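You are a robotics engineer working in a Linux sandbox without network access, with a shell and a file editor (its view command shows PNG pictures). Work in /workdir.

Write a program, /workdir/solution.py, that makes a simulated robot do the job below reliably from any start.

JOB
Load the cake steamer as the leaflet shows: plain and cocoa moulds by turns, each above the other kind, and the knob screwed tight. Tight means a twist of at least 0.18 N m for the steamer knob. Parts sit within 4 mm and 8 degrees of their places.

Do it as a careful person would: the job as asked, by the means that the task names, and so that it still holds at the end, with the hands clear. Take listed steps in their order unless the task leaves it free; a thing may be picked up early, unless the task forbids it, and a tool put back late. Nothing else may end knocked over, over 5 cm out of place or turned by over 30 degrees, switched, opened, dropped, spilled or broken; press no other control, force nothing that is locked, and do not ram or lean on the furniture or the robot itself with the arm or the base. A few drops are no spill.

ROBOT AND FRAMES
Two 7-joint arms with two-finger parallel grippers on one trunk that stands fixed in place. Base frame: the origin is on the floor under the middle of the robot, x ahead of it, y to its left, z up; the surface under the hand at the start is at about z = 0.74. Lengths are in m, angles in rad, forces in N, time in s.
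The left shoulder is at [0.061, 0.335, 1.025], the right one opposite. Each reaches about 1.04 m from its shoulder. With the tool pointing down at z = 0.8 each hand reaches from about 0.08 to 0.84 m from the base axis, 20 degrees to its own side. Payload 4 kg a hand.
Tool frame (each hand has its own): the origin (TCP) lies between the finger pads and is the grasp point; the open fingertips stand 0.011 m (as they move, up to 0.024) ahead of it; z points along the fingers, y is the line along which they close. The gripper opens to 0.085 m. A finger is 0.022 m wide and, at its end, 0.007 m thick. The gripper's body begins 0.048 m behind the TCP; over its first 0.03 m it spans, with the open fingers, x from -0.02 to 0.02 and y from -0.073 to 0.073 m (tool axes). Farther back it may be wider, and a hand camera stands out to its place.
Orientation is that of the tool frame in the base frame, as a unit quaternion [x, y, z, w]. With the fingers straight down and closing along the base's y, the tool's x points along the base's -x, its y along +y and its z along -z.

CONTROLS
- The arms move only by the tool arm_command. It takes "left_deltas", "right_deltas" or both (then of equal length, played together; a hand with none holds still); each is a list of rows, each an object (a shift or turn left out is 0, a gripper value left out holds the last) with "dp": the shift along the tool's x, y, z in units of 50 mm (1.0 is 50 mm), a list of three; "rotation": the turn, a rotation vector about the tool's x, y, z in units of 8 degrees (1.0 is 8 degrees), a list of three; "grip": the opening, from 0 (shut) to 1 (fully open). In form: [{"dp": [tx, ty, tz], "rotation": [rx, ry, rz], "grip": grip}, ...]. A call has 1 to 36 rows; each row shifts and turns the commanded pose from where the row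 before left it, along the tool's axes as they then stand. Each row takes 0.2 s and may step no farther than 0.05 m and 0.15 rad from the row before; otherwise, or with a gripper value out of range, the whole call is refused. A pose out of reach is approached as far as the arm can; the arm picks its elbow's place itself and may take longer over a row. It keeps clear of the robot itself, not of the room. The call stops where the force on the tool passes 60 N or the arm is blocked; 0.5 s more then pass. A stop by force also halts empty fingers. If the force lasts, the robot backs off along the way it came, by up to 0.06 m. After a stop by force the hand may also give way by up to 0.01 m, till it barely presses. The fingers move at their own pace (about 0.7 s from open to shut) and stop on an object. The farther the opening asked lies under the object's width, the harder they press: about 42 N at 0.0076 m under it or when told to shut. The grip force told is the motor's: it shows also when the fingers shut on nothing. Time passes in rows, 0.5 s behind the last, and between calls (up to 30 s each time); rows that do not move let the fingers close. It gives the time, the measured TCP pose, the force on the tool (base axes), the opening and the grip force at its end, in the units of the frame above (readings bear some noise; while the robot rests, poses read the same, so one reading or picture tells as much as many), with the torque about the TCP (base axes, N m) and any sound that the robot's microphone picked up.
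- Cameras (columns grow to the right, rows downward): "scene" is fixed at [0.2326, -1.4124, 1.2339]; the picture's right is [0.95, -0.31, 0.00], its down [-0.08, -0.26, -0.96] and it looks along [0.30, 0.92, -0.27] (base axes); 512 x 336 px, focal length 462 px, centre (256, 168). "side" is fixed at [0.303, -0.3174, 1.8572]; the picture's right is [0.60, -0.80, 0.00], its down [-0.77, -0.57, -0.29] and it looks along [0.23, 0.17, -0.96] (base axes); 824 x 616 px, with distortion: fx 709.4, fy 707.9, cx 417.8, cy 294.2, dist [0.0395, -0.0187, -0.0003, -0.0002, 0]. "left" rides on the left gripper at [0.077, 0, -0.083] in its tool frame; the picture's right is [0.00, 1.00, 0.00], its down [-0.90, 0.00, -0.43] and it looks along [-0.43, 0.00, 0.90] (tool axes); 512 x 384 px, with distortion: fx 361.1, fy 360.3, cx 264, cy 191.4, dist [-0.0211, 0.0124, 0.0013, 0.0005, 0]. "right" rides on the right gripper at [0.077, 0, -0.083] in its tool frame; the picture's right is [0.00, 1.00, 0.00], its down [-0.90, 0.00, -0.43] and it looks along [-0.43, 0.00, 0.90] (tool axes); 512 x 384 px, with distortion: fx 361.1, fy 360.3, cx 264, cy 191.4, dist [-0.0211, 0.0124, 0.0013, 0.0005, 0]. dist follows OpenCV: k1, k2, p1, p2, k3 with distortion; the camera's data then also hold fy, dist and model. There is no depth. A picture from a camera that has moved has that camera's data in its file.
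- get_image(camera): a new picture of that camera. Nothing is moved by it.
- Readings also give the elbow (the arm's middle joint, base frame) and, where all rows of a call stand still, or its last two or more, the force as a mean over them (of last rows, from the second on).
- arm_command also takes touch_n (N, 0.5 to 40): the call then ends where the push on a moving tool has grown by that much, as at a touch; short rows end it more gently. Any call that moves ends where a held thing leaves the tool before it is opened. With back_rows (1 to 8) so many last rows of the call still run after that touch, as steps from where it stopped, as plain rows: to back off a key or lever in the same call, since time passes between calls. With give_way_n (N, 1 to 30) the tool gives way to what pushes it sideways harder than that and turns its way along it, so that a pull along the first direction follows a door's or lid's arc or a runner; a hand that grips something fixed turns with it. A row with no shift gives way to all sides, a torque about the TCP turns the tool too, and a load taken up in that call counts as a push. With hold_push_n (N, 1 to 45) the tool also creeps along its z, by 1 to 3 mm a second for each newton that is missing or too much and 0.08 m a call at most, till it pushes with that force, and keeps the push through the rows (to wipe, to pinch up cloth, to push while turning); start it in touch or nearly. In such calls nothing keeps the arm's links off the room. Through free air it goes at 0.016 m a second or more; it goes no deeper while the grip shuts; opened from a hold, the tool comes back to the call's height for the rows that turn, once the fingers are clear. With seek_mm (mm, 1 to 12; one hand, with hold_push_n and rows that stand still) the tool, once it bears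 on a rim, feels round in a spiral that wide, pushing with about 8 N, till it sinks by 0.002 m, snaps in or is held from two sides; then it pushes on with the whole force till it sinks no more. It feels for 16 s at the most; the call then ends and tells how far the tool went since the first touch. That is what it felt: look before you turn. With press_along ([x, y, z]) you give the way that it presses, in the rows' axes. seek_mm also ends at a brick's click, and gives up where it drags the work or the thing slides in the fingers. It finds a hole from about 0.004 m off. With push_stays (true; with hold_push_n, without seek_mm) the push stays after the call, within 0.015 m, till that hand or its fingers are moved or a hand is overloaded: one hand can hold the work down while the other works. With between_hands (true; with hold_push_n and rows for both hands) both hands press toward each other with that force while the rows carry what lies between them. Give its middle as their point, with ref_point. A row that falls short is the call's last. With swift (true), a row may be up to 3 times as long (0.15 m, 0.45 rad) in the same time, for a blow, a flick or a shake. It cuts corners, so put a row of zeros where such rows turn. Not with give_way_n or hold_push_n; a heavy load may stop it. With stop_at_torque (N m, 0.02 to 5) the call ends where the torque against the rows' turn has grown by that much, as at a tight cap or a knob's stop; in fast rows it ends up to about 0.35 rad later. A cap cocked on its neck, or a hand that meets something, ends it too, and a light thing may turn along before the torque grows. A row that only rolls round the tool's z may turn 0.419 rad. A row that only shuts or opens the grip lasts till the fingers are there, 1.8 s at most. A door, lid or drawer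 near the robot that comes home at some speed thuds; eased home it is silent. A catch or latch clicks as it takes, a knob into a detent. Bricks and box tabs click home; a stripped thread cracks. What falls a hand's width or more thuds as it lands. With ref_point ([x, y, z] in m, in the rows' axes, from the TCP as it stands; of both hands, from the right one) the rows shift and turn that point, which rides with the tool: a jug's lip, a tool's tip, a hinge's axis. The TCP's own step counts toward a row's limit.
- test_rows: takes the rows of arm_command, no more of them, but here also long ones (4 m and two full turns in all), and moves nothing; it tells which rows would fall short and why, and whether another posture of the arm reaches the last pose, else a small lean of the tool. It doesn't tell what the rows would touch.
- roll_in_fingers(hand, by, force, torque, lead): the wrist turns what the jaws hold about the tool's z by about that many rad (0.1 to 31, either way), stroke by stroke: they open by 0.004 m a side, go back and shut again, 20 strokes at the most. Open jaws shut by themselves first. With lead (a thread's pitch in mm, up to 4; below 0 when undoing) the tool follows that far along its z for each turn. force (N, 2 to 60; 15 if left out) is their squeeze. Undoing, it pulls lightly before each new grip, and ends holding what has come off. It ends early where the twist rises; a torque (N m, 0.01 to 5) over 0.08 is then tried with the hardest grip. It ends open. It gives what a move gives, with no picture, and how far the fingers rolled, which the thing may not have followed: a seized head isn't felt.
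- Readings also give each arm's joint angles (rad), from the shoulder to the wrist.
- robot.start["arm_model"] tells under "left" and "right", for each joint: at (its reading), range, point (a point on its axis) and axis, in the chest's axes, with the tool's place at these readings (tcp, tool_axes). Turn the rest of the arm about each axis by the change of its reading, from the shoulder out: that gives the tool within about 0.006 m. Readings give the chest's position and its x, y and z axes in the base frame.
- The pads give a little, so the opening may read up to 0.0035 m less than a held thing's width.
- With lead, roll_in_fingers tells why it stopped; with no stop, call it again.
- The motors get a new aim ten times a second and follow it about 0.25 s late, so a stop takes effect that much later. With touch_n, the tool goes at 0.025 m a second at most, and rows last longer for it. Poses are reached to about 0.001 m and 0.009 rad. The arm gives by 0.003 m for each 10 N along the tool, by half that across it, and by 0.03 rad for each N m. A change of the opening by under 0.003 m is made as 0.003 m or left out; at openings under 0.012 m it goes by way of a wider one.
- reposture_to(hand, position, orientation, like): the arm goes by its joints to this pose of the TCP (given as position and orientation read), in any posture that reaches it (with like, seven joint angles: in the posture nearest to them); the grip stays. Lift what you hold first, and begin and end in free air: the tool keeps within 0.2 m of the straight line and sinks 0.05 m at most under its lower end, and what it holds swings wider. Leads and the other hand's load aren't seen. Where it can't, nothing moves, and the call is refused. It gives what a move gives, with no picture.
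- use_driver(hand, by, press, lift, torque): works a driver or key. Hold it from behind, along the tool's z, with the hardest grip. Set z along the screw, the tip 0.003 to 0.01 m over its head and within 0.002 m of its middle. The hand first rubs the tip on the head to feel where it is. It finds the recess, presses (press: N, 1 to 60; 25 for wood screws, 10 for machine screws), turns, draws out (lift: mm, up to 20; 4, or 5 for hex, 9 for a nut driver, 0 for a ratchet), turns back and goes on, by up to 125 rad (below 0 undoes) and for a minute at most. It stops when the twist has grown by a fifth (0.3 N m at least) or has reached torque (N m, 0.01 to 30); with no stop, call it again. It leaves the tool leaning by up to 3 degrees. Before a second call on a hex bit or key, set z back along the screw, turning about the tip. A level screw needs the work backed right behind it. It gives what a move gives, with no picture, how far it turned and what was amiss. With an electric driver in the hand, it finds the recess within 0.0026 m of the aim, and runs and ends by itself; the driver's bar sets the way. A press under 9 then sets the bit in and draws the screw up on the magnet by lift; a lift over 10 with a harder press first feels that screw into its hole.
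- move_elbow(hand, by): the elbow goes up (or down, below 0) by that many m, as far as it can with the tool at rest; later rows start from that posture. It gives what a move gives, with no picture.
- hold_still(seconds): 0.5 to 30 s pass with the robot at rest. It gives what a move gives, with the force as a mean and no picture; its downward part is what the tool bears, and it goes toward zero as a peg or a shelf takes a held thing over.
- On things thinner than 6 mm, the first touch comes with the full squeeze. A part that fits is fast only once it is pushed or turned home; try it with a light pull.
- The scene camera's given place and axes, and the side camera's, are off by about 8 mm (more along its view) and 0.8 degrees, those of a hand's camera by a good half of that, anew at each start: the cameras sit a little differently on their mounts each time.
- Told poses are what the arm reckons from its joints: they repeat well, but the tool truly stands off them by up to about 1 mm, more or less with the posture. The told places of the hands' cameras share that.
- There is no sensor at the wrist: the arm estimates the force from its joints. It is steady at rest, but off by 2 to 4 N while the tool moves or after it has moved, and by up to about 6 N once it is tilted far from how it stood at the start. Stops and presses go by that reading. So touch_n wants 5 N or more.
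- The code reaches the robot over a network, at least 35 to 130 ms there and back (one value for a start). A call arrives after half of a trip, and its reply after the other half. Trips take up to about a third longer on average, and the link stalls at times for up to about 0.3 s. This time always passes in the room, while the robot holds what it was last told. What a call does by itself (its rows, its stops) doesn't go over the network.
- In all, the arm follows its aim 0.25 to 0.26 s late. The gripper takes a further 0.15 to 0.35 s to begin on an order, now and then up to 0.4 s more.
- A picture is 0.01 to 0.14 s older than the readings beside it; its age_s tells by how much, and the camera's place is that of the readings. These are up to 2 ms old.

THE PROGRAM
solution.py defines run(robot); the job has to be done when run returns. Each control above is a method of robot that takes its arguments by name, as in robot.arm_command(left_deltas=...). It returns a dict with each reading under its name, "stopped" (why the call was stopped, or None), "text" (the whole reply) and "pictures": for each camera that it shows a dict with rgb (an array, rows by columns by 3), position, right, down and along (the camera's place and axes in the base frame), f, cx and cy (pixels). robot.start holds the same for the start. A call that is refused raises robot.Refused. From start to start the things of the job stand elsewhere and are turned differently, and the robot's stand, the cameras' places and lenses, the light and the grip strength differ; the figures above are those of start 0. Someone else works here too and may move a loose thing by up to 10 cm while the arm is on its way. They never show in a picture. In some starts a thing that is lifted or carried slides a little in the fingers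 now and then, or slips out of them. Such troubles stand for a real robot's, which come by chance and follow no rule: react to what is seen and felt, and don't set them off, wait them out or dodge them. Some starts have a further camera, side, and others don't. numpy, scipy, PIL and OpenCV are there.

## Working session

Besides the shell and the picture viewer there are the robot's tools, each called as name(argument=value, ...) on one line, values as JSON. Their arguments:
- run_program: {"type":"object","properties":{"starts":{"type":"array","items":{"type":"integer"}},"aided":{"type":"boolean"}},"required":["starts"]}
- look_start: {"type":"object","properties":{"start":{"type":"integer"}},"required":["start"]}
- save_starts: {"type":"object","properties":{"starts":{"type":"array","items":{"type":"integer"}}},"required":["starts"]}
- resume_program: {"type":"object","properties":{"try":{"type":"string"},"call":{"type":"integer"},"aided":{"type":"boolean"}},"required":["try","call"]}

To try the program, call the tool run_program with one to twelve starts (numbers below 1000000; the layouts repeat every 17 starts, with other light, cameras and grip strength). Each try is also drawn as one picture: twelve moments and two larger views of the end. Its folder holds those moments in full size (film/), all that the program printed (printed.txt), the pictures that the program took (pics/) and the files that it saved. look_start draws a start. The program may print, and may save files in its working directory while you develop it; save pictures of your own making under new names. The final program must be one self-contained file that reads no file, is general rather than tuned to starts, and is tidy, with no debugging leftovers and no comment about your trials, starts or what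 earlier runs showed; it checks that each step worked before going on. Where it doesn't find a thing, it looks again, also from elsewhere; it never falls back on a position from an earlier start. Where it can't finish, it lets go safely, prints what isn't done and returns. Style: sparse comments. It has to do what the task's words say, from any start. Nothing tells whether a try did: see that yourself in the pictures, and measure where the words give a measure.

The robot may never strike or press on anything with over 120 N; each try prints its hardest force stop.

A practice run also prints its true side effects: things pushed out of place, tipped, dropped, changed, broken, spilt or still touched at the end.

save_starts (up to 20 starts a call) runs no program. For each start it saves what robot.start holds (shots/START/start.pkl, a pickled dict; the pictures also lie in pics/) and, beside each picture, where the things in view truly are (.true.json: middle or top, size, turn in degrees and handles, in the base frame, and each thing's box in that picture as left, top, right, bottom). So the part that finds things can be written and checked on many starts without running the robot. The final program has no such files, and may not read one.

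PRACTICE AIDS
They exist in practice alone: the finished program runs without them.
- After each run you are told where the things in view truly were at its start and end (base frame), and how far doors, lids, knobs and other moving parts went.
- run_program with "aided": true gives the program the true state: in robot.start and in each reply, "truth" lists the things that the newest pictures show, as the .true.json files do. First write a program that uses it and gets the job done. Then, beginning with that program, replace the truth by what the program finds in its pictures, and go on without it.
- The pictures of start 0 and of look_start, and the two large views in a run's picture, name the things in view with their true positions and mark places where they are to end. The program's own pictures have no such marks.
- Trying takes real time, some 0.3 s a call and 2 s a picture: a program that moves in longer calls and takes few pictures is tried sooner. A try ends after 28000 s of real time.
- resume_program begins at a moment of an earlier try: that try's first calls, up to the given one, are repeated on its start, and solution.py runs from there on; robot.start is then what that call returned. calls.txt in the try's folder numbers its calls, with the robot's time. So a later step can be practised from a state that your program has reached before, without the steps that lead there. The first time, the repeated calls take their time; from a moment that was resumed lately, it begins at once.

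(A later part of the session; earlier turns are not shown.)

```bash
cd /workdir && cat src/b_arm.py
```

```text
def between(a, b, step, swing):
    """Poses from just after a up to b."""
    d = b - a
    count = max(np.linalg.norm(d[:3]) / step, np.hypot(d[3], d[4]) / swing, 1)
    count = int(np.ceil(count - 1e-6))
    return a + d * np.arange(1, count + 1)[:, None] / count


UPPER_ARM, FOREARM = 0.4208, 0.3143
POSTURE = [-0.3, 0.16, 0, 1.7, 0, 1.28, 1.7]


class Arm:
    def __init__(self, robot, name):
        self.robot, self.name = robot, name
        self.side = 1 if name == 'left' else -1
        self.shoulder = np.array(robot.start['chest position']) + [0.061, 0.335 * self.side, 0]
        self.home = np.array([0.40, 0.44 * self.side, 1.04, 100 * DEG * self.side, 0])
        self.mount, self.calibrated = np.zeros(6), False
        self.held = None
        self.read(robot.start)
        self.aim = (self.p, self.R)

    def read(self, reply):
        def value(key):
            return reply[f'{self.name}_{key}']
        self.reply = reply
        self.p = np.array(value('position'))
        self.R = Rotation.from_quat(value('orientation')).as_matrix()
        self.opening, self.squeeze = value('grip_width'), value('gripper_force')
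        self.force, self.torque = np.array(value('contact_force')), np.array(value('torque'))
        self.joints = np.array(value('joint angles'))
        rough = self.bearing(self.p - 0.31 * self.R[:, 2]) + self.side * (np.pi - self.joints[6])
        heading = rough + wrap(np.arctan2(-self.R[0, 1], self.R[1, 1]) - rough)
        self.pose = np.r_[self.p, heading, np.arctan2(-self.R[2, 0], -self.R[2, 2])]

    def bearing(self, point):
        d = point - self.shoulder
        return np.arctan2(d[..., 1], d[..., 0])

    def margins(self, poses):
        """The reach (m), the wrist's roll and the wrist's bend (rad) that the poses leave to spare."""
        tool = axes_of(poses)[..., 2]
        wrist = poses[..., :3] - 0.3095 * tool
        d, bearing = wrist - self.shoulder, self.bearing(wrist)
        span = np.linalg.norm(d, axis=-1)
        reach = np.minimum(np.minimum(0.734 - span, span - 0.27), level(d) - 0.15)
        roll = self.side * (poses[..., 3] - bearing)
        corner = np.arccos(np.clip((span ** 2 + FOREARM ** 2 - UPPER_ARM ** 2) / (2 * span * FOREARM), -1, 1))
        pitch = np.arctan2(d[..., 2], level(d)) - corner
        outward = tool[..., 0] * np.cos(bearing) + tool[..., 1] * np.sin(bearing)
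        # A wrist that comes near straight may flip over.
        least = np.arcsin(np.sin(pitch) * outward - np.cos(pitch) * tool[..., 2])
        most = np.arccos(np.cos(pitch) * outward + np.sin(pitch) * tool[..., 2])
        return reach, np.minimum(roll - 6 * DEG, 350 * DEG - roll), np.minimum(least - 0.28, 1.95 - most)

    def play(self, poses, pressing=False, **options):
        """Goes through the poses, one a row. Returns why it stopped, if it did."""
        for first in range(0, len(poses), 36):
            rows = []
            p, R = self.aim
            for pose in poses[first:first + 36]:
                axes = axes_of(pose)
                rows.append({'dp': (R.T @ (pose[:3] - p) / 0.05).tolist(),
                             'rotation': (Rotation.from_matrix(R.T @ axes).as_rotvec() / (8 * DEG)).tolist()})
                p, R = pose[:3], axes
            self.read(self.robot.arm_command(**{self.name + '_deltas': rows}, **options))
            slack = Rotation.from_matrix(R.T @ self.R).as_rotvec()
            give = 3 if pressing and 'out of reach' not in self.reply['text'] else 1
            astray = np.linalg.norm(self.p - p) > 0.004 * give or np.linalg.norm(slack) > 0.03 * give
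            stopped = self.reply['stopped'] or ('fell short' if astray else None)
            # The arm yields under a load, so only in free air does its pose tell where it was sent.
            share = 1 if stopped else 0 if pressing else 0.3
            self.aim = (p + share * (self.p - p), R @ turn(share * slack))
            if self.held and not self.holds(self.held.shape):
                kind, self.held = self.held.kind, None
                raise Trouble(f'the {kind} slipped out of the fingers')
            if stopped:
                return stopped
        return None

    def move(self, *goals, speed=0.18, **options):
        poses, here = [], self.pose
        for goal in goals:
            if poses:
                poses.append(here)
            poses.extend(between(here, goal, 0.2 * speed, 0.12))
            here = goal
        stopped = self.play(poses, **options)
        if stopped == 'fell short' and np.linalg.norm(self.p - here[:3]) < 0.015 and np.linalg.norm(self.force) < 5:
            stopped = self.play(between(self.pose, here, 0.01, 0.12), **options)
        return stopped

    def feel(self, goal, speed=0.02, force=9):
        """Goes to the goal until something is met. Returns the distance that is left."""
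        left = np.inf
        for _ in range(5):
            stopped = self.move(goal, speed=speed, pressing=True, touch_n=force)
            before, left = left, np.linalg.norm(goal[:3] - self.p)
            # Joint friction can pass for a touch, so a touch only counts when it repeats.
            if not stopped or left < 0.0015 or before - left < 0.002:
                break
            speed = min(speed, 0.012)
        return left

    def reposture(self):
        orientation = Rotation.from_matrix(axes_of(self.home)).as_quat()
        self.read(self.robot.reposture_to(hand=self.name, position=self.home[:3].tolist(),
                                          orientation=orientation.tolist(), like=POSTURE))
        self.aim = (self.p, self.R)

    def look(self):
        return View(self.robot.get_image(camera=self.name)['pictures'][self.name], self)

    def grip(self, opening):
        rows = [{'grip': float(np.clip(opening / 0.085, 0, 1))}]
        self.read(self.robot.arm_command(**{self.name + '_deltas': rows}))

    def take(self, thing):
        self.held = Thing(thing.kind, self.R.T @ (thing.p - self.p), self.R.T @ thing.R)

    def pose_for(self, seat, heading):
        """The pose, near that heading, that has the held part in the seat."""
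        axis = self.held.R[:, 2]
        lean = wrap(np.arctan2(-axis[0], -axis[2]) - seat.fallen * seat.slant(heading))
        if seat.kind == 'tier':
            x, y, _ = attitude(heading, lean) @ self.held.R[:, 0]
            heading += wrap(seat.yaw - np.arctan2(y, x), np.pi / 2)
        return np.r_[seat.p - attitude(heading, lean) @ self.held.p, heading, lean]

    def load(self):
        return Thing(self.held.kind, self.p + self.R @ self.held.p, self.R @ self.held.R)

    def holds(self, shape):
        return self.squeeze > 3 and -0.007 < self.opening - shape.width < 0.004

    def lifted(self, by):
        """The pose that much straight above the present one, or as far up as the arm can go."""
        poses = between(self.pose, raised(self.pose, by), 0.005, 1)
        least = np.minimum(self.margins(self.pose), 0.002)
        fine = np.cumprod((np.transpose(self.margins(poses)) >= least).all(1)).sum()
        return poses[fine - 1] if fine else self.pose

    def skins(self):
        """Points on the hand and on its load, each with the radius of a post that might pass between them."""
        skins = [(np.vstack(hand_points(round(self.opening, 3))), 0)]
        if self.held:
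            body = np.vstack([circle(36) * r + UP * s.bottom for s in self.held.shape.solids
                              for r in np.arange(s.radius, 0, -0.015)])
            skins.append((self.held.p + body @ self.held.R.T, 0.014))
        return skins


Plan = namedtuple('Plan', 'cost arm thing seat pick place')


def strain(margin, least, enough):
    """0 with enough margin, 1 with the least, and out of the question below that."""
    return np.where(margin < least, np.inf, np.clip((enough - margin) / (enough - least), 0, 1) ** 2)


class Room:
    """What stands on the table, and the ways of the hands among it."""

    def __init__(self):
        self.stand = None
        self.stack = []
        self.loose = []
        self.vacant = []
        self.tried = []
        self.turned = 0
        self.extent, self.back, self.sides = [], 0.8, (-np.inf, np.inf)

    def things(self):
        return ([self.stand] if self.stand else []) + self.stack + self.loose

    def standing(self):
        return [thing for thing in self.loose if not thing.fallen]

    def seat(self, index):
        kind, height, hole = STEPS[index]
        if kind == 'knob':
            height += PITCH * max(TURNS - self.turned / (2 * np.pi), 0)
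        if hole is None:
            return Thing(kind, self.stand.p + UP * height, self.stand.R)
        plate, base = (self.stand, 0) if index < TIER else (self.stack[TIER], STEPS[TIER].height)
        return Thing(kind, plate.p + plate.R @ np.r_[HOLES[hole][:2], height - base], plate.R)

    def grown(self):
        """A copy with the next part in its seat."""
        room = deepcopy(self)
        room.stack += [room.seat(index) for index in range(len(STEPS))[len(room.stack):][:1]]
        return room

    def top_plate(self):
        return [t for t in [self.stand] + self.stack if t.kind in PLATES][-1]

    def rise(self, thing):
        """How far to lift a part from its place until it is clear of the rod and of all other parts."""
        if level(thing.p - self.stand.p) < 0.02:
            return self.stand.p[2] + ROD_TOP + (0.015 if thing.kind in PLATES else 0.010) - thing.p[2]
        return max(TABLE + CLUTTER + 0.018 - thing.ground, 0.046)

    def settle(self):
        """Puts the model's parts back into the middle of their play."""
        self.stand.p[2] = TABLE
        for index, thing in enumerate(self.stack):
            seat = self.seat(index)
            thing.p = seat.p
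            if index != TIER:
                thing.R = seat.R

    def fence(self):
        """The leaflet leans behind the parts, and other things may stand beside them."""
        self.extent += [t.p + t.radius * np.array(way) for t in self.things() for way in ((1, 1, 0), (1, -1, 0))]
        x, y, _ = np.transpose(self.extent)
        self.back, self.sides = x.max(), (y.min() - 0.04, y.max() + 0.04)

    def contains(self, point):
        return 0.28 < point[0] < self.back + 0.005 and self.sides[0] - 0.05 < point[1] < self.sides[1] + 0.05

    def clearance(self, points, but=None, thinnest=0):
        gap = gap_to(points, [(x, y, max(r, thinnest), top) for t in self.things() if t is not but
                              for x, y, r, top in t.cylinders()])
        x, y, z = points[..., 0], points[..., 1], points[..., 2] - TABLE
        leaflet = 0.85 * (self.back + 0.02 + 0.55 * z - x)
        beside = np.maximum(z - 0.06, np.minimum(y - self.sides[0], self.sides[1] - y))
        return np.minimum(gap, np.minimum(leaflet, beside).min(1))

    def strain_of(self, arm, poses, opening, rise, but=None):
        """How awkward each pose is to come down to from rise above it."""
        reach, roll, bend = np.minimum(arm.margins(poses), arm.margins(raised(poses, rise)))
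        cost = strain(reach, 0.002, 0.04) + strain(roll, 0, 25 * DEG) + strain(bend, 0, 0.25)
        wrist = poses[:, :3] - 0.3095 * axes_of(poses)[..., 2]
        cost += strain(arm.side * wrist[:, 1], -0.3, -0.1) + strain(-abs(poses[:, 4]), -60 * DEG, -40 * DEG)
        fine = np.isfinite(cost)
        if fine.any():
            fingers, body = (placed_at(q, poses[fine]) for q in hand_points(opening))
            room = np.minimum(self.clearance(body, but), body[..., 2].min(1) - TABLE - TRAY_RIM)
            cost[fine] += 3 * strain(self.clearance(fingers, but), 0.0012, 0.012) + 3 * strain(room, 0.003, 0.018)
        return cost

    def tries(self, arm, lean):
        return sum(abs(lean - tried) < 0.05 for name, tried in self.tried if name == arm.name)

    def plans(self, arm, thing, seat):
        """The best way for each lean in which the arm can take the thing to its seat."""
        shape, found = thing.shape, []
        for picks, places in grips(thing, seat, arm.side):
            heading, lean = picks[:, 3:].T
            first = self.strain_of(arm, picks, round(shape.width + 0.012, 3), self.rise(thing), thing)
            first += 0.2 * abs(lean) + 0.3 * (lean > 0) + 0.03 * abs(heading - arm.pose[3]) + 0.7 * self.tries(arm, lean)
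            second = self.strain_of(arm, places, round(shape.width + 0.006, 3), self.rise(seat))
            if thing.kind == 'knob' and not thing.fallen:
                second += self.strain_of(arm, grip_pose(shape, seat.p, places[:, 3] - 80 * DEG, lean[0]), 0.04, 0)
            change = places[:, 3] - heading[:, None]
            cost = first[:, None] + second + 0.15 * abs(change)
            if thing.kind == 'tier':
                cost[abs(wrap(change - seat.yaw + thing.yaw, np.pi / 2)) > 0.01] = np.inf
            i, j = np.unravel_index(np.argmin(cost), cost.shape)
            if np.isfinite(cost[i, j]):
                found.append(Plan(cost[i, j], arm, thing, seat, picks[i], places[j]))
        return found

    def passable(self, plan):
        """Whether the hand has a way from the part to its seat."""
        arm = copy(plan.arm)
        arm.p, arm.R = plan.pick[:3], axes_of(plan.pick)
        arm.take(plan.thing)
        arm.pose, arm.opening = raised(plan.pick, self.rise(plan.thing)), plan.thing.shape.width
        return self.route(arm, raised(plan.place, self.rise(plan.seat))) is not None

    def best_plan(self, arms, things, seats):
        plans = [p for arm in arms for thing in things for seat in seats for p in self.plans(arm, thing, seat)]
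        return next(filter(self.passable, sorted(plans, key=lambda plan: plan.cost)), None)

    def free_spots(self, thing):
        """The part, upright in each place that a mould has left free."""
        others = [t for t in self.things() if t is not thing or not t.fallen]
        return [Thing(thing.kind, p) for p in self.vacant if all(level(p - t.middle) > t.radius + 0.03 for t in others)]

    def when_needed(self, thing):
        """The room as it will be at the last step that may call for this part."""
        room = copy(self)
        room.stack, room.loose = list(self.stack), [thing]
        while any(step.kind == thing.kind for step in STEPS[len(room.stack) + 1:]):
            room.stack.append(room.seat(len(room.stack)))
        return room

    def stroke(self, arms):
        """The arm, the headings and the lean for the longest easy clockwise stroke at the knob."""
        knob, best, most = self.stack[-1], None, 0
        for arm in arms:
            headings = np.sort(arm.side * np.arange(-70 * DEG, 380 * DEG, NOTCH))[::-1]
            for lean in np.array(knob.shape.leans) * DEG:
                cost = self.strain_of(arm, grip_pose(knob.shape, knob.p, headings, lean), 0.044, 0.02, knob)
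                for first, last in np.flatnonzero(np.diff(np.r_[0, cost < 1.2, 0])).reshape(-1, 2):
                    run = slice(first, min(last, first + 37))
                    worth = (run.stop - first - 4) / (1 + 3 * abs(lean) + cost[run].mean() + self.tries(arm, lean))
                    if worth > most:
                        best, most = (arm, headings[run], lean), worth
        return best

    def vantage(self, arm, target, distance, lean, roll):
        """A pose from which the hand's camera looks at the target, with about that roll of the wrist."""
        rolls = np.arange(-30, 390, 10) * DEG
        headings = arm.bearing(target) + arm.side * rolls
        tcp = target - attitude(headings, lean) @ (EYE + distance * GAZE)
        poses = np.c_[tcp, headings, np.full(len(rolls), lean)]
        cost = self.strain_of(arm, poses, 0.085, 0) + abs(rolls - roll)
        cost += strain(self.clearance(placed_at(hand_points(0.085)[0], poses)), 0.015, 0.04)
        return poses[np.argmin(cost)] if np.isfinite(cost.min()) else None

    def route(self, arm, goal):
        """Waypoints from where the arm is to the goal, well clear of everything."""
        here, skins = arm.pose, arm.skins()
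        routes = [[goal]]
        aside = np.r_[0.52, 0.24 * arm.side]

        def outside(pose):
            away = pose[:2] - self.stand.p[:2] if self.stand else np.zeros(2)
            if not 0.03 < np.linalg.norm(away) < 0.12:
                return pose
            return shifted(pose, np.r_[0.05 * unit(unit(away) + unit(aside - pose[:2])), 0])

        for z in (max(here[2], goal[2]), TABLE + 0.17, TABLE + 0.25):
            a, b = (np.r_[q[:2], max(q[2], z), q[3:]] for q in (here, goal))
            c, d = outside(here), outside(goal)
            z = max(a[2], b[2])
            middle = [np.r_[aside, z, here[3:]], np.r_[aside, z, goal[3:]]]
            routes += [[a, goal], [b, goal], [a, b, goal], [c, d, goal], [c, np.r_[d[:3], here[3:]], d, goal],
                       middle + [goal], [a] + middle + [b, goal], [c] + middle + [d, goal]]
            if not arm.held or arm.held.kind not in MOULDS:
                upright = [q * [1, 1, 1, 1, 0] for q in middle]
                routes += [upright + [goal], [c] + upright + [goal], [a] + upright + [b, goal]]
        best, least = None, np.inf
        for route in routes:
            stops = [here] + route
            length = sum(np.linalg.norm((b - a) * [1, 1, 1, 0.1, 0.1]) + 0.02 for a, b in zip(stops, stops[1:]))
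            if length >= least:
                continue
            poses = np.vstack([here] + [between(a, b, 0.015, 0.15) for a, b in zip(stops, stops[1:])])
            gap = np.inf
            for skin, thinnest in skins:
                points = placed_at(skin, poses)
                gap = np.minimum(gap, self.clearance(points, thinnest=thinnest))
                gap = np.minimum(gap, points[..., 2].min(1) - TABLE - CLUTTER + 0.008)
            reach, roll, bend = arm.margins(poses)
            cost = length
            # Near its two ends a route needs no more room than those ends have.
            away = np.minimum(*(np.linalg.norm((poses - q) * [1, 1, 1, 0.1, 0.1], axis=1) for q in (here, goal)))
            for margin, enough in ((gap, 0.025), (reach, 0.015), (0.1 * roll, 0.01), (0.1 * bend, 0.01)):
                wanted = np.minimum(enough, min(margin[0], margin[-1]) + 0.2 * away)
                cost += 100 * max(0, (wanted - margin).max() - 0.001)
                cost += np.inf if margin.min() < min(0, margin[0] - 0.001) else 0
            if cost < least:
                best, least = route, cost
        return best
```

```bash
cd /workdir && cat src/c_vision.py
```

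```text
def outline(thing, eye):
    """Points on the part's edges, the edges' directions, and the points moved just off the part."""
    eye = (eye - thing.p) @ thing.R
    step = max(np.linalg.norm(eye) / 90, 0.0012)
    across = unit(np.cross(eye, UP))
    found = []
    for solid in thing.solids:
        if solid.rough:
            continue
        for x, y, radius in ((0, 0, -solid.radius),) + solid.holes:
            out = circle(int(2 * np.pi * abs(radius) / step) + 10)
            if thing.fallen:
                out = out[abs(out @ across) < 0.9 * np.linalg.norm(eye) / level(eye)]
            for z in (solid.bottom, solid.top) if solid.top - solid.bottom > 0.001 else (solid.top,):
                points = [x, y, z] + abs(radius) * out
                off = np.sign(eye[2] - z) * UP - np.sign(radius) * out
                found.append((points, np.cross(UP, out), points + 0.0002 * off))
        if solid.top - solid.bottom > 0.01 and level(eye) > 0.4 * abs(eye[2]):
            for out in (across, -across):
                points = np.arange(solid.bottom + step, solid.top - step, step)[:, None] * UP + solid.radius * out
                found.append((points, 0 * points + UP, points + 0.0005 * out))
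    points, directions, loosened = (np.vstack(part) @ thing.R.T for part in zip(*found))
    return points + thing.p, directions, loosened + thing.p


def hidden(points, eye, things):
    blocked = np.zeros(len(points), bool)
    for thing in things:
        start = (points - thing.p) @ thing.R
        way = (eye - thing.p) @ thing.R - start
        nearest = -(start[:, :2] * way[:, :2]).sum(1) / (level(way) ** 2 + 1e-12)
        for solid in thing.solids:
            span = np.sort(np.clip(([solid.bottom, solid.top] - start[:, 2:]) / way[:, 2:], 0, 1), 1)
            closest = start + np.clip(nearest, *span.T)[:, None] * way
            hit = (span[:, 1] > span[:, 0]) & (level(closest) < solid.radius)
            if hit.any():
                ends = start[:, None] + span[..., None] * way[:, None]
                for x, y, radius in solid.holes:
                    hit &= level(ends - [x, y, 0]).max(1) > radius
                blocked |= hit
    return blocked


class Fingers:
    """The wide open fingers, whose edges show where the camera sits on the hand."""
    LINES = np.array([[[10.2, 44.0, 8.55], [10.2, 49.0, 8.55]],
                      [[5.2, 42.2, 9.65], [-6.8, 42.2, 9.65]],
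                      [[-10.5, 42.5, 4.35], [-10.5, 42.5, -9.65]],
                      [[10.2, 49.95, 7.35], [10.2, 49.95, -19.65]],
                      [[10.2, 44.8, 7.35], [10.2, 44.8, -21.65]]]) / 1000

    def __init__(self, arm):
        self.p, self.R = arm.p, arm.R

    def outline(self):
        lines = np.vstack([self.LINES, self.LINES * [1, -1, 1]]) @ self.R.T
        points = np.linspace(lines[:, 0], lines[:, 1], 10).reshape(-1, 3)
        return self.p + points, np.tile(lines[:, 1] - lines[:, 0], (10, 1))


def edge_field(image, seen):
    """Each pixel's edge as a complex number, up to 1 long, at twice the angle of its normal."""
    gx, gy = (cv2.Sobel(image, cv2.CV_32F, *d, scale=0.125) for d in ((1, 0), (0, 1)))
    field = ((gx + 1j * gy) ** 2).sum(2)
    return field * seen / (abs(field) + 16)


Edges = namedtuple('Edges', 'points slope miss found')


class View:
    """A picture from a hand's camera, which stands at p with the axes R (right, down, along)."""

    def __init__(self, picture, arm):
        self.image = cv2.GaussianBlur(picture['rgb'].astype(np.float32), (0, 0), 0.6)
        self.focal = np.array([picture['f'], picture.get('fy', picture['f'])])
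        self.centre = np.array([picture['cx'], picture['cy']]) - 0.5
        self.dist = picture.get('dist', np.zeros(5))
        axes = Rotation.from_matrix(np.array([picture[k] for k in ('right', 'down', 'along')]).T).as_matrix()
        self.p, self.R = picture['position'] + axes @ arm.mount[:3], axes @ turn(arm.mount[3:])
        self.fingers = Fingers(arm)
        self.open = np.ones(self.image.shape[:2], np.uint8)
        for box in finger_boxes(arm.opening):
            corners = np.stack(np.meshgrid(box[:2], box[2:4], box[4:]), -1).reshape(-1, 3)
            self.blot(self.open, arm.p + corners @ arm.R.T)
        self.open = cv2.erode(self.open, np.ones((7, 7), np.uint8), borderValue=0)

    def project(self, points):
        q = (points - self.p) @ self.R
        x, y = np.moveaxis(np.clip(q[..., :2] / np.maximum(q[..., 2:], 0.005), -1.5, 1.5), -1, 0)
        k1, k2, p1, p2, k3 = self.dist
        r2 = x * x + y * y
        scale = 1 + r2 * (k1 + r2 * (k2 + r2 * k3))
        bent = [x * scale + 2 * p1 * x * y + p2 * (r2 + 2 * x * x), y * scale + p1 * (r2 + 2 * y * y) + 2 * p2 * x * y]
        return np.stack(bent, -1) * self.focal + self.centre

    def blot(self, mask, points):
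        cv2.fillConvexPoly(mask, cv2.convexHull(np.round(self.project(points)).astype(np.int32)), 0)

    def ground(self, pixel, z):
        ray = self.R @ np.r_[(pixel - self.centre) / self.focal, 1]
        return self.p + ray * (self.p[2] - z) / max(-ray[2], 0.5)

    def sample(self, pixels):
        return cv2.remap(self.image, pixels.astype(np.float32), None, cv2.INTER_CUBIC, borderMode=cv2.BORDER_REPLICATE)

    def shows(self, pixels):
        return cv2.remap(self.open, pixels.astype(np.float32), None, cv2.INTER_NEAREST) > 0

    def covers(self, thing, scene):
        rim = thing.p + thing.radius * circle(12) + UP * thing.height
        return self.shows(self.project(rim)[None]).all() and not hidden(rim, self.p, scene).any()

    def colours(self, points, scene):
        pixels = self.project(points)[None]
        return self.sample(pixels)[self.shows(pixels) & ~hidden(points, self.p, scene)]

    def edges(self, thing, scene, reach):
        """By how many pixels the picture's edges miss the part's, and how that changes as it moves."""
        if thing is self.fingers:
            return self.trace(*thing.outline(), reach)
        points, directions, loosened = outline(thing, self.p)
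        keep = self.shows(self.project(points)[None])[0]
        if keep.any():
            keep[keep] = ~hidden(loosened[keep], self.p, scene)
        if not keep.any():
            return Edges(np.zeros((0, 3)), np.zeros((0, 3)), np.zeros(0), np.zeros(0, bool))
        return self.trace(points[keep], directions[keep], reach, self.shows)

    def trace(self, points, directions, reach, shows=lambda pixels: True):
        pixels = self.project(points)
        slopes = (self.project(points[:, None] + 1e-5 * np.eye(3)) - pixels[:, None]) / 1e-5
        along = unit(np.einsum('ni,nij->nj', directions, slopes))
        normal = along[:, ::-1] * [1, -1]
        ticks = np.arange(-reach - 1, reach + 1.1, 0.5)
        probes = pixels[:, None] + ticks[:, None] * normal[:, None]
        lanes = [self.sample(probes + k * along[:, None]) for k in (-1.5, 0, 1.5)]
        profile = sum(lanes) / 3
        step = np.linalg.norm(profile[:, 2:] - profile[:, :-2], axis=2)
        skew = np.linalg.norm(lanes[2] - lanes[0], axis=2)[:, 2:-2] / 3
        before, at, after = step[:, :-2], step[:, 1:-1], step[:, 2:]
        faintest = np.clip(0.07 * profile[:, 2:-2].mean(2), 2.5, 5) + 1.5 * skew
        peak = (at >= before) & (at > after) & (at > faintest) & shows(probes[:, 2:-2])
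        best = np.argmax(peak * np.sqrt(at) * np.exp(-0.7 * (ticks[2:-2] / reach) ** 2), 1)
        before, at, after, peak = (v[np.arange(len(best)), best] for v in (before, at, after, peak))
        miss = ticks[2:-2][best] + 0.25 * np.clip((before - after) / (before - 2 * at + after - 1e-6), -1, 1)
        return Edges(points, np.einsum('nij,nj->ni', slopes, normal), miss, peak)

    def rings(self, z, radii, floor):
        """Places at that height that look like the middle of such circles, as (score, point)."""
        corners = [[u, v, 1] @ self.R.T for u in (-0.72, 0.72) for v in (-0.54, 0.54)]
        spots = np.array([self.p + d * (self.p[2] - z) / max(-d[2], 0.5) for d in corners])[:, :2]
        low, high = spots.min(0) - 0.5 * radii[0], spots.max(0) + 0.5 * radii[0]
        x, y = np.meshgrid(*(np.arange(a, b, 0.001) for a, b in zip(low, high)))
        grid = np.stack([x, y, 0 * x + z], -1)
        pixels = self.project(grid)
        seen = self.shows(pixels)
        field = edge_field(self.sample(pixels), seen)
        ticks = np.arange(-int(1000 * radii[0]) - 3, int(1000 * radii[0]) + 4)
        offset = ticks[None] + 1j * ticks[:, None]
        band = sum(np.exp(-(abs(offset) - 1000 * r) ** 2) for r in radii)
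        band /= band.sum()
        score = fftconvolve(field, band * np.exp(-2j * np.angle(offset)), 'same').real
        score = (score / np.maximum(fftconvolve(seen, band, 'same'), 0.6)).astype(np.float32)
        peaks = (score > floor) & (score == cv2.dilate(score, np.ones((13, 13), np.uint8)))
        return list(zip(score[peaks], grid[peaks]))


class Freedom:
    """Lets some parts, or some cameras, move as one body by about these amounts (m and degrees)."""

    def __init__(self, movers, shift, swing=0, pivot=None, axes=np.eye(3)):
        self.movers, self.axes = movers, axes
        self.pivot = movers[0].p.copy() if pivot is None else pivot
        self.scale = np.r_[np.ones(3) * shift, np.ones(3) * swing * DEG]
        self.moved = np.zeros(6)

    def effect(self, view, thing, edges):
        if (thing in self.movers) == (view in self.movers):
            return np.zeros((len(edges.points), 6))
        if view in self.movers:
            slope, pivot, axes = -edges.slope, view.p, view.R
        else:
            slope, pivot, axes = edges.slope, self.pivot, self.axes
        return np.c_[slope @ axes, np.cross(edges.points - pivot, slope) @ axes] * self.scale

    def apply(self, step):
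        self.moved += step
        shift, swing = np.reshape(step * self.scale, (2, 3))
        for mover in self.movers:
            pivot, axes = (mover.p, mover.R) if isinstance(mover, View) else (self.pivot, self.axes)
            rotation = turn(axes @ swing)
            mover.p, mover.R = pivot + rotation @ (mover.p - pivot) + axes @ shift, rotation @ mover.R
        self.pivot = self.pivot + self.axes @ shift


def adjust(views, things, freedoms, scene=(), reaches=(8, 5, 3, 2, 2), trust=1, fingers=False):
    """Moves parts and cameras within their freedoms until the edges agree."""
    scene = list(scene) + [t for t in things if t not in scene]
    for reach in reaches:
        effects, misses = [], []
        for view in views:
            for thing in things + [view.fingers] * fingers:
                edges = view.edges(thing, scene, reach)
                effects.append(np.hstack([f.effect(view, thing, edges) for f in freedoms])[edges.found])
                misses.append(edges.miss[edges.found])
        effect, miss = np.vstack(effects), np.concatenate(misses)
        moved = np.concatenate([f.moved for f in freedoms])
        step, spread = 0 * moved, 0.2 * reach
        for width in spread * np.array([8, 4, 2, 1.5, 1, 1, 1, 1]):
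            weighted = trust * effect.T / (1 + ((miss - effect @ step) / width) ** 2) / max(spread, 1)
            step = np.linalg.solve(weighted @ effect + np.eye(len(step)), weighted @ miss - moved)
        for freedom, part in zip(freedoms, step.reshape(-1, 6)):
            freedom.apply(part)


def support(views, thing, scene=()):
    """The share of the part's edges in sight that the pictures show, and how many points are in sight."""
    scene = [thing] + [t for t in scene if t is not thing]
    edges = [view.edges(thing, scene, 1.5) for view in views]
    count = sum(len(e.found) for e in edges)
    return sum((e.found & (abs(e.miss) < 1.2)).sum() for e in edges) / max(count, 1), count


def spot(view, kind, heights, floor=0.3):
    """Upright parts of that kind that the view suggests, with their foot at one of the heights; best first."""
    solid = SHAPES[kind].solids[0 if kind in PLATES else -1]
    radii = [solid.radius] + [r for x, y, r in solid.holes if x == 0]
    rings = sorted((ring for z in heights for ring in view.rings(z + solid.top, radii, floor)), key=lambda r: -r[0])
    found = []
    for _, point in rings:
        if all(level(point - t.p) > 0.6 * t.radius for t in found):
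            found.append(Thing(kind, point - solid.top * UP))
    if solid.holes is HOLES:
        for thing in found[:3]:
            holes = [(score, complex(*(point - thing.p)[:2]))
                     for score, point in view.rings(thing.p[2] + solid.top, [HOLES[0][2]], 0.2)]
            votes = sum(-score * (d / abs(d)) ** 4 for score, d in holes if abs(abs(d) - 0.0523) < 0.005)
            thing.R = turn(UP * np.angle(votes) / 4)
    return found[:3] if kind in PLATES else found


def apart(thing, others):
    return all(level(thing.middle - t.middle) > 0.8 * (thing.radius + t.radius) for t in others)


def spot_fallen(view, kind, room):
    """Toppled parts of that kind that the view suggests beside the known ones; best first."""
    free = view.open.copy()
    for thing in room.things():
        hull = np.vstack([circle(16) * (s.radius + 0.002) + UP * z for s in thing.solids for z in (s.bottom, s.top)])
        view.blot(free, thing.p + hull @ thing.R.T)
    field = np.pad(gaussian_filter(edge_field(view.image, free), 1.3), 200).astype(np.complex64)
    stride = [1, field.shape[1]]
    tile = np.array(list(product(range(-32, 32, 2), repeat=2)))
    tips = list(product(np.arange(0, 360, 10) * DEG, np.array([65, 90] if kind in MOULDS else [90]) * DEG))
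    tips += [(0, np.pi)] * (kind in MOULDS)
    found = []
    for centre in np.array(list(product(*(range(64, size - 32, 64) for size in free.shape[::-1])))):
        point, fits = view.ground(centre, TABLE + TRAY_FLOOR / 2), []
        if not room.contains(point) or level(point - view.p) > 0.2:
            continue
        for tip in tips:
            thing = lying(kind, point, *tip)
            points, directions, loosened = outline(thing, view.p)
            keep = ~hidden(loosened, view.p, [thing])
            pixels = view.project(points[keep])
            along = unit(view.project(points[keep] + 1e-5 * directions[keep]) - pixels)
            probes = np.round(pixels + np.multiply.outer([0, -50, 50], along) + 200).astype(int) @ stride
            on, before, after = (field.take(probes[:, None] + (tile @ stride)[:, None]) * -(along @ [1, -1j]) ** 2).real
            # An edge that runs on straight belongs to something else.
            scores = (on - np.maximum(np.maximum(before, after), 0)).mean(1)
            fits.append((scores.max(), centre + tile[np.argmax(scores)], tip))
        found += [(score, lying(kind, view.ground(pixel, point[2]), *tip))
                  for score, pixel, tip in sorted(fits, key=lambda fit: -fit[0])[:2] if score > 0.12]
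    return [thing for _, thing in sorted(found, key=lambda fit: -fit[0]) if apart(thing, room.things())]


def find_stand(view):
    """The empty stand, seen by a camera whose true place is not known yet."""
    found = spot(view, 'stand', TABLE + np.arange(-0.016, 0.017, 0.004), 0.45)
    for stand in found:
        adjust([view], [stand], [Freedom([stand], 0.004, (0.5, 0.5, 3))], reaches=(4, 3, 2))
    # The tier looks much the same but lies lower.
    found = [t for t in found if support([view], t)[0] > 0.5 and t.p[2] > TABLE - 0.018]
    return max(found, key=lambda t: t.p[2], default=None)


def calibrate(views, sightings):
    """Returns the stand and the camera's true place on its mount, from sightings of the one by the other."""
    stand = Thing('stand', np.r_[np.median([t.p[:2] for t in sightings], 0), TABLE],
                  turn(UP * np.angle(sum(np.exp(4j * t.yaw) for t in sightings)) / 4))
    mount = Freedom(views, 0.005, 0.5)
    errors = [Freedom([view, view.fingers], 0.0005, 0.04, axes=view.R) for view in views]
    for view, seen, error in zip(views, sightings, errors):
        error.apply(np.r_[(stand.p - seen.p) @ view.R, 0, 0, 0] / error.scale)
    freedoms = [mount, Freedom([stand], (0.02, 0.02, 0.0007), (0.03, 0.03, 3))] + errors
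    adjust(views, [stand], freedoms, reaches=(5, 4, 3))
    freedoms += [Freedom([view.fingers], 0.0002, 0.3) for view in views]
    adjust(views, [stand], freedoms, reaches=(8, 6, 4, 3, 2, 2), fingers=True)
    shown = min(support(views, stand)[0], np.mean([support([view], view.fingers)[0] for view in views]))
    sound = shown > 0.6 and max(abs(error.moved).max() for error in errors) < 5
    return (stand, mount.moved * mount.scale) if sound else None


def kind_by_colour(views, thing, scene):
    """What the part is, given its shape and the colour of its top; None if the two don't agree."""
    if thing.kind in PLATES or thing.fallen:
        return thing.kind
    top = thing.shape.solids[-1]
    bore = top.holes[0][2] if top.holes else 0
    points = np.vstack([circle(16) * (bore + (top.radius - bore) * k) for k in (0.3, 0.5, 0.7)])
    points = thing.p + (points + UP * (top.top + 0.0005)) @ thing.R.T
    colours = np.vstack([view.colours(points, scene) for view in views])
    if len(colours) < 10:
        return None
    red, green, blue = np.median(colours, 0)
    if thing.kind in MOULDS:
        yellow = green - blue > 0.5 * (red - blue)
        return None if max(red, green) < 1.04 * blue else 'plain' if yellow else 'cocoa'
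    if thing.kind == 'sleeve':
        return 'sleeve' if green < 0.5 * red else None
    grey = 0.72 * red < blue < 1.3 * red
    return thing.kind if grey and (thing.kind == 'spacer' or green < 150) else None


def rate(views, thing, scene):
    """How well the part shows in the views, from 0 to 1, in both shape and colour."""
    share, count = support(views, thing, scene)
    kind = kind_by_colour(views, thing, scene)
    thing.kind = kind or thing.kind
    return share * count / (count + 8) if kind and count > 25 else 0


def examine(views, thing, scene):
    views = [copy(view) for view in views]
    freedoms = [Freedom([thing], (0.003, 0.003, 0.0015), (2, 2, 4) if thing.fallen else (0, 0, 3), thing.middle)]
    freedoms += [Freedom([view], 0.0006) for view in views if len(views) > 1]
    adjust(views, [thing], freedoms, scene, reaches=(5, 3, 2, 2) if thing.fallen else (3, 2, 2))
    return rate(views, thing, scene)


def best_fit(view, thing, scene, starts, shift, swing, axes=np.eye(3)):
    """A copy of the part, fitted from the best of the starts (in shares of its freedom), and its support."""
    fits = []
    for start in starts:
        guess = thing.copy()
        freedom = Freedom([guess], shift, swing, thing.p + thing.R[:, 2] * thing.shape.hold, axes)
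        freedom.apply(np.array(start, float))
        adjust([view], [guess], [freedom], scene, reaches=(4, 3, 2, 2), trust=0.3)
        share = support([view], guess, scene)[0]
        fits.append((share - 0.01 * freedom.moved @ freedom.moved, share, guess))
    return max(fits, key=lambda fit: fit[0])[:0:-1]


def recognise(views, scene):
    """The loose parts that stand in the views, the surest first."""
    found = []
    for kinds in (('tier', 'cover'), ('plain',), ('sleeve', 'knob', 'spacer')):
        tried = []
        for kind in kinds:
            for thing in (t for view in views for t in spot(view, kind, [TABLE + TRAY_FLOOR / 2], 0.5)):
                known = any(t.shape is thing.shape and level(t.p - thing.p) < 0.0015 for t in tried)
                if not known and apart(thing, found + scene[:1]):
                    thing.score = examine([v for v in views if level(v.p - thing.p) < 0.3], thing, scene)
                    tried.append(thing)
        for thing in sorted(tried, key=lambda t: -t.score):
            if thing.score > 0.5 and apart(thing, found):
                found.append(thing)
    return sorted(found, key=lambda t: -t.score)


def recognise_fallen(views, kind, room):
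    """A list with the surest toppled part of that kind, if several views show one."""
    found = [thing for view in views for thing in spot_fallen(view, kind, room)[:8]]
    for thing in found:
        near = [view for view in views if level(view.p - thing.p) < 0.25]
        thing.score = examine(near, thing, room.things()) * (support(near, thing, room.things())[1] > 200)
    return sorted((t for t in found if t.score > 0.55 and room.contains(t.p)), key=lambda t: -t.score)[:1]


NUDGES = [np.zeros(6)] + [sign * 1.3 * np.eye(6)[k] for k in range(3) for sign in (1, -1)]


def refind(view, thing, scene):
    """The loose part as the view shows it at its known place, or None."""
    scene = [t for t in scene if t is not thing]
    seen = best_fit(view, thing, scene, NUDGES, 0.0012, (0, 0, 1 + 2 * thing.fallen))[0]
    seen.score = rate([view], seen, scene)
    return seen if seen.score > (0.35 if thing.kind == 'knob' else 0.45) and seen.kind == thing.kind else None


def fit_stack(views, room, scene=()):
    """Fits the steamer, as far as it is built, to the views; returns the support of its top plate."""
    room.settle()
    parts = [room.stand] + room.stack
    freedoms = [Freedom(parts, (0.003, 0.003, 0.001), (0, 0, 3))]
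    if len(room.stack) > TIER:
        freedoms.append(Freedom(room.stack[TIER:TIER + 5], 0.0003, (2, 2, 2)))
    for thing in room.stack:
        if thing.kind != 'tier':
            freedoms.append(Freedom([thing], 0.0007 if thing.kind in MOULDS else 0.0004,
                                    (1, 1, 0) if thing.kind == 'cover' else 0))
    adjust(views, parts, freedoms, scene)
    return support(views, room.top_plate(), parts + list(scene))


def follow_turn(view, room):
    """Turns the model with the steamer, going by its lower moulds."""
    trials = []
    for angle in np.array([0, -6, -12]) * DEG:
        trial = deepcopy(room)
        for plate in (trial.stand, trial.stack[TIER]):
            plate.R = turn(UP * angle) @ plate.R
        fit_stack([view], trial)
        shown = [np.prod(support([view], mould, trial.things())) for mould in trial.stack[:4]]
        trials.append((sum(shown), trial.stand, trial.stack))
    _, room.stand, room.stack = max(trials, key=lambda trial: trial[0])


def fit_load(view, arm, scene):
    """Finds how the part sits in the fingers: as taken, slid down, or tipped. Returns its support."""
    load, axes = arm.load(), turn(UP * arm.pose[3])
    sunk = [(0, 0, z, 0, 0, 0) for z in (-2, -1.5, -1, -0.5)]
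    tipped = [(x, 0, z, 0, swing, 0) for x in (-1, 0, 1) for z in (-1.5, -0.7, 0) for swing in (-1, 0, 1)]
    best, share = None, -1
    for starts, shift, swing, lead in ((NUDGES, (0.0008, 0.0003, 0.0008), (0.2, 0.4, 1), 0),
                                       (sunk, (0.001, 0.0003, 0.004), (0.2, 0.4, 1), 0.2),
                                       (tipped, (0.004, 0.0003, 0.004), (0.3, 6, 4), 0.25)):
        seen, shown = best_fit(view, load, scene, starts, shift, swing, axes)
        if shown > share + lead:
            best, share = seen, shown
    arm.take(best)
    return share
```

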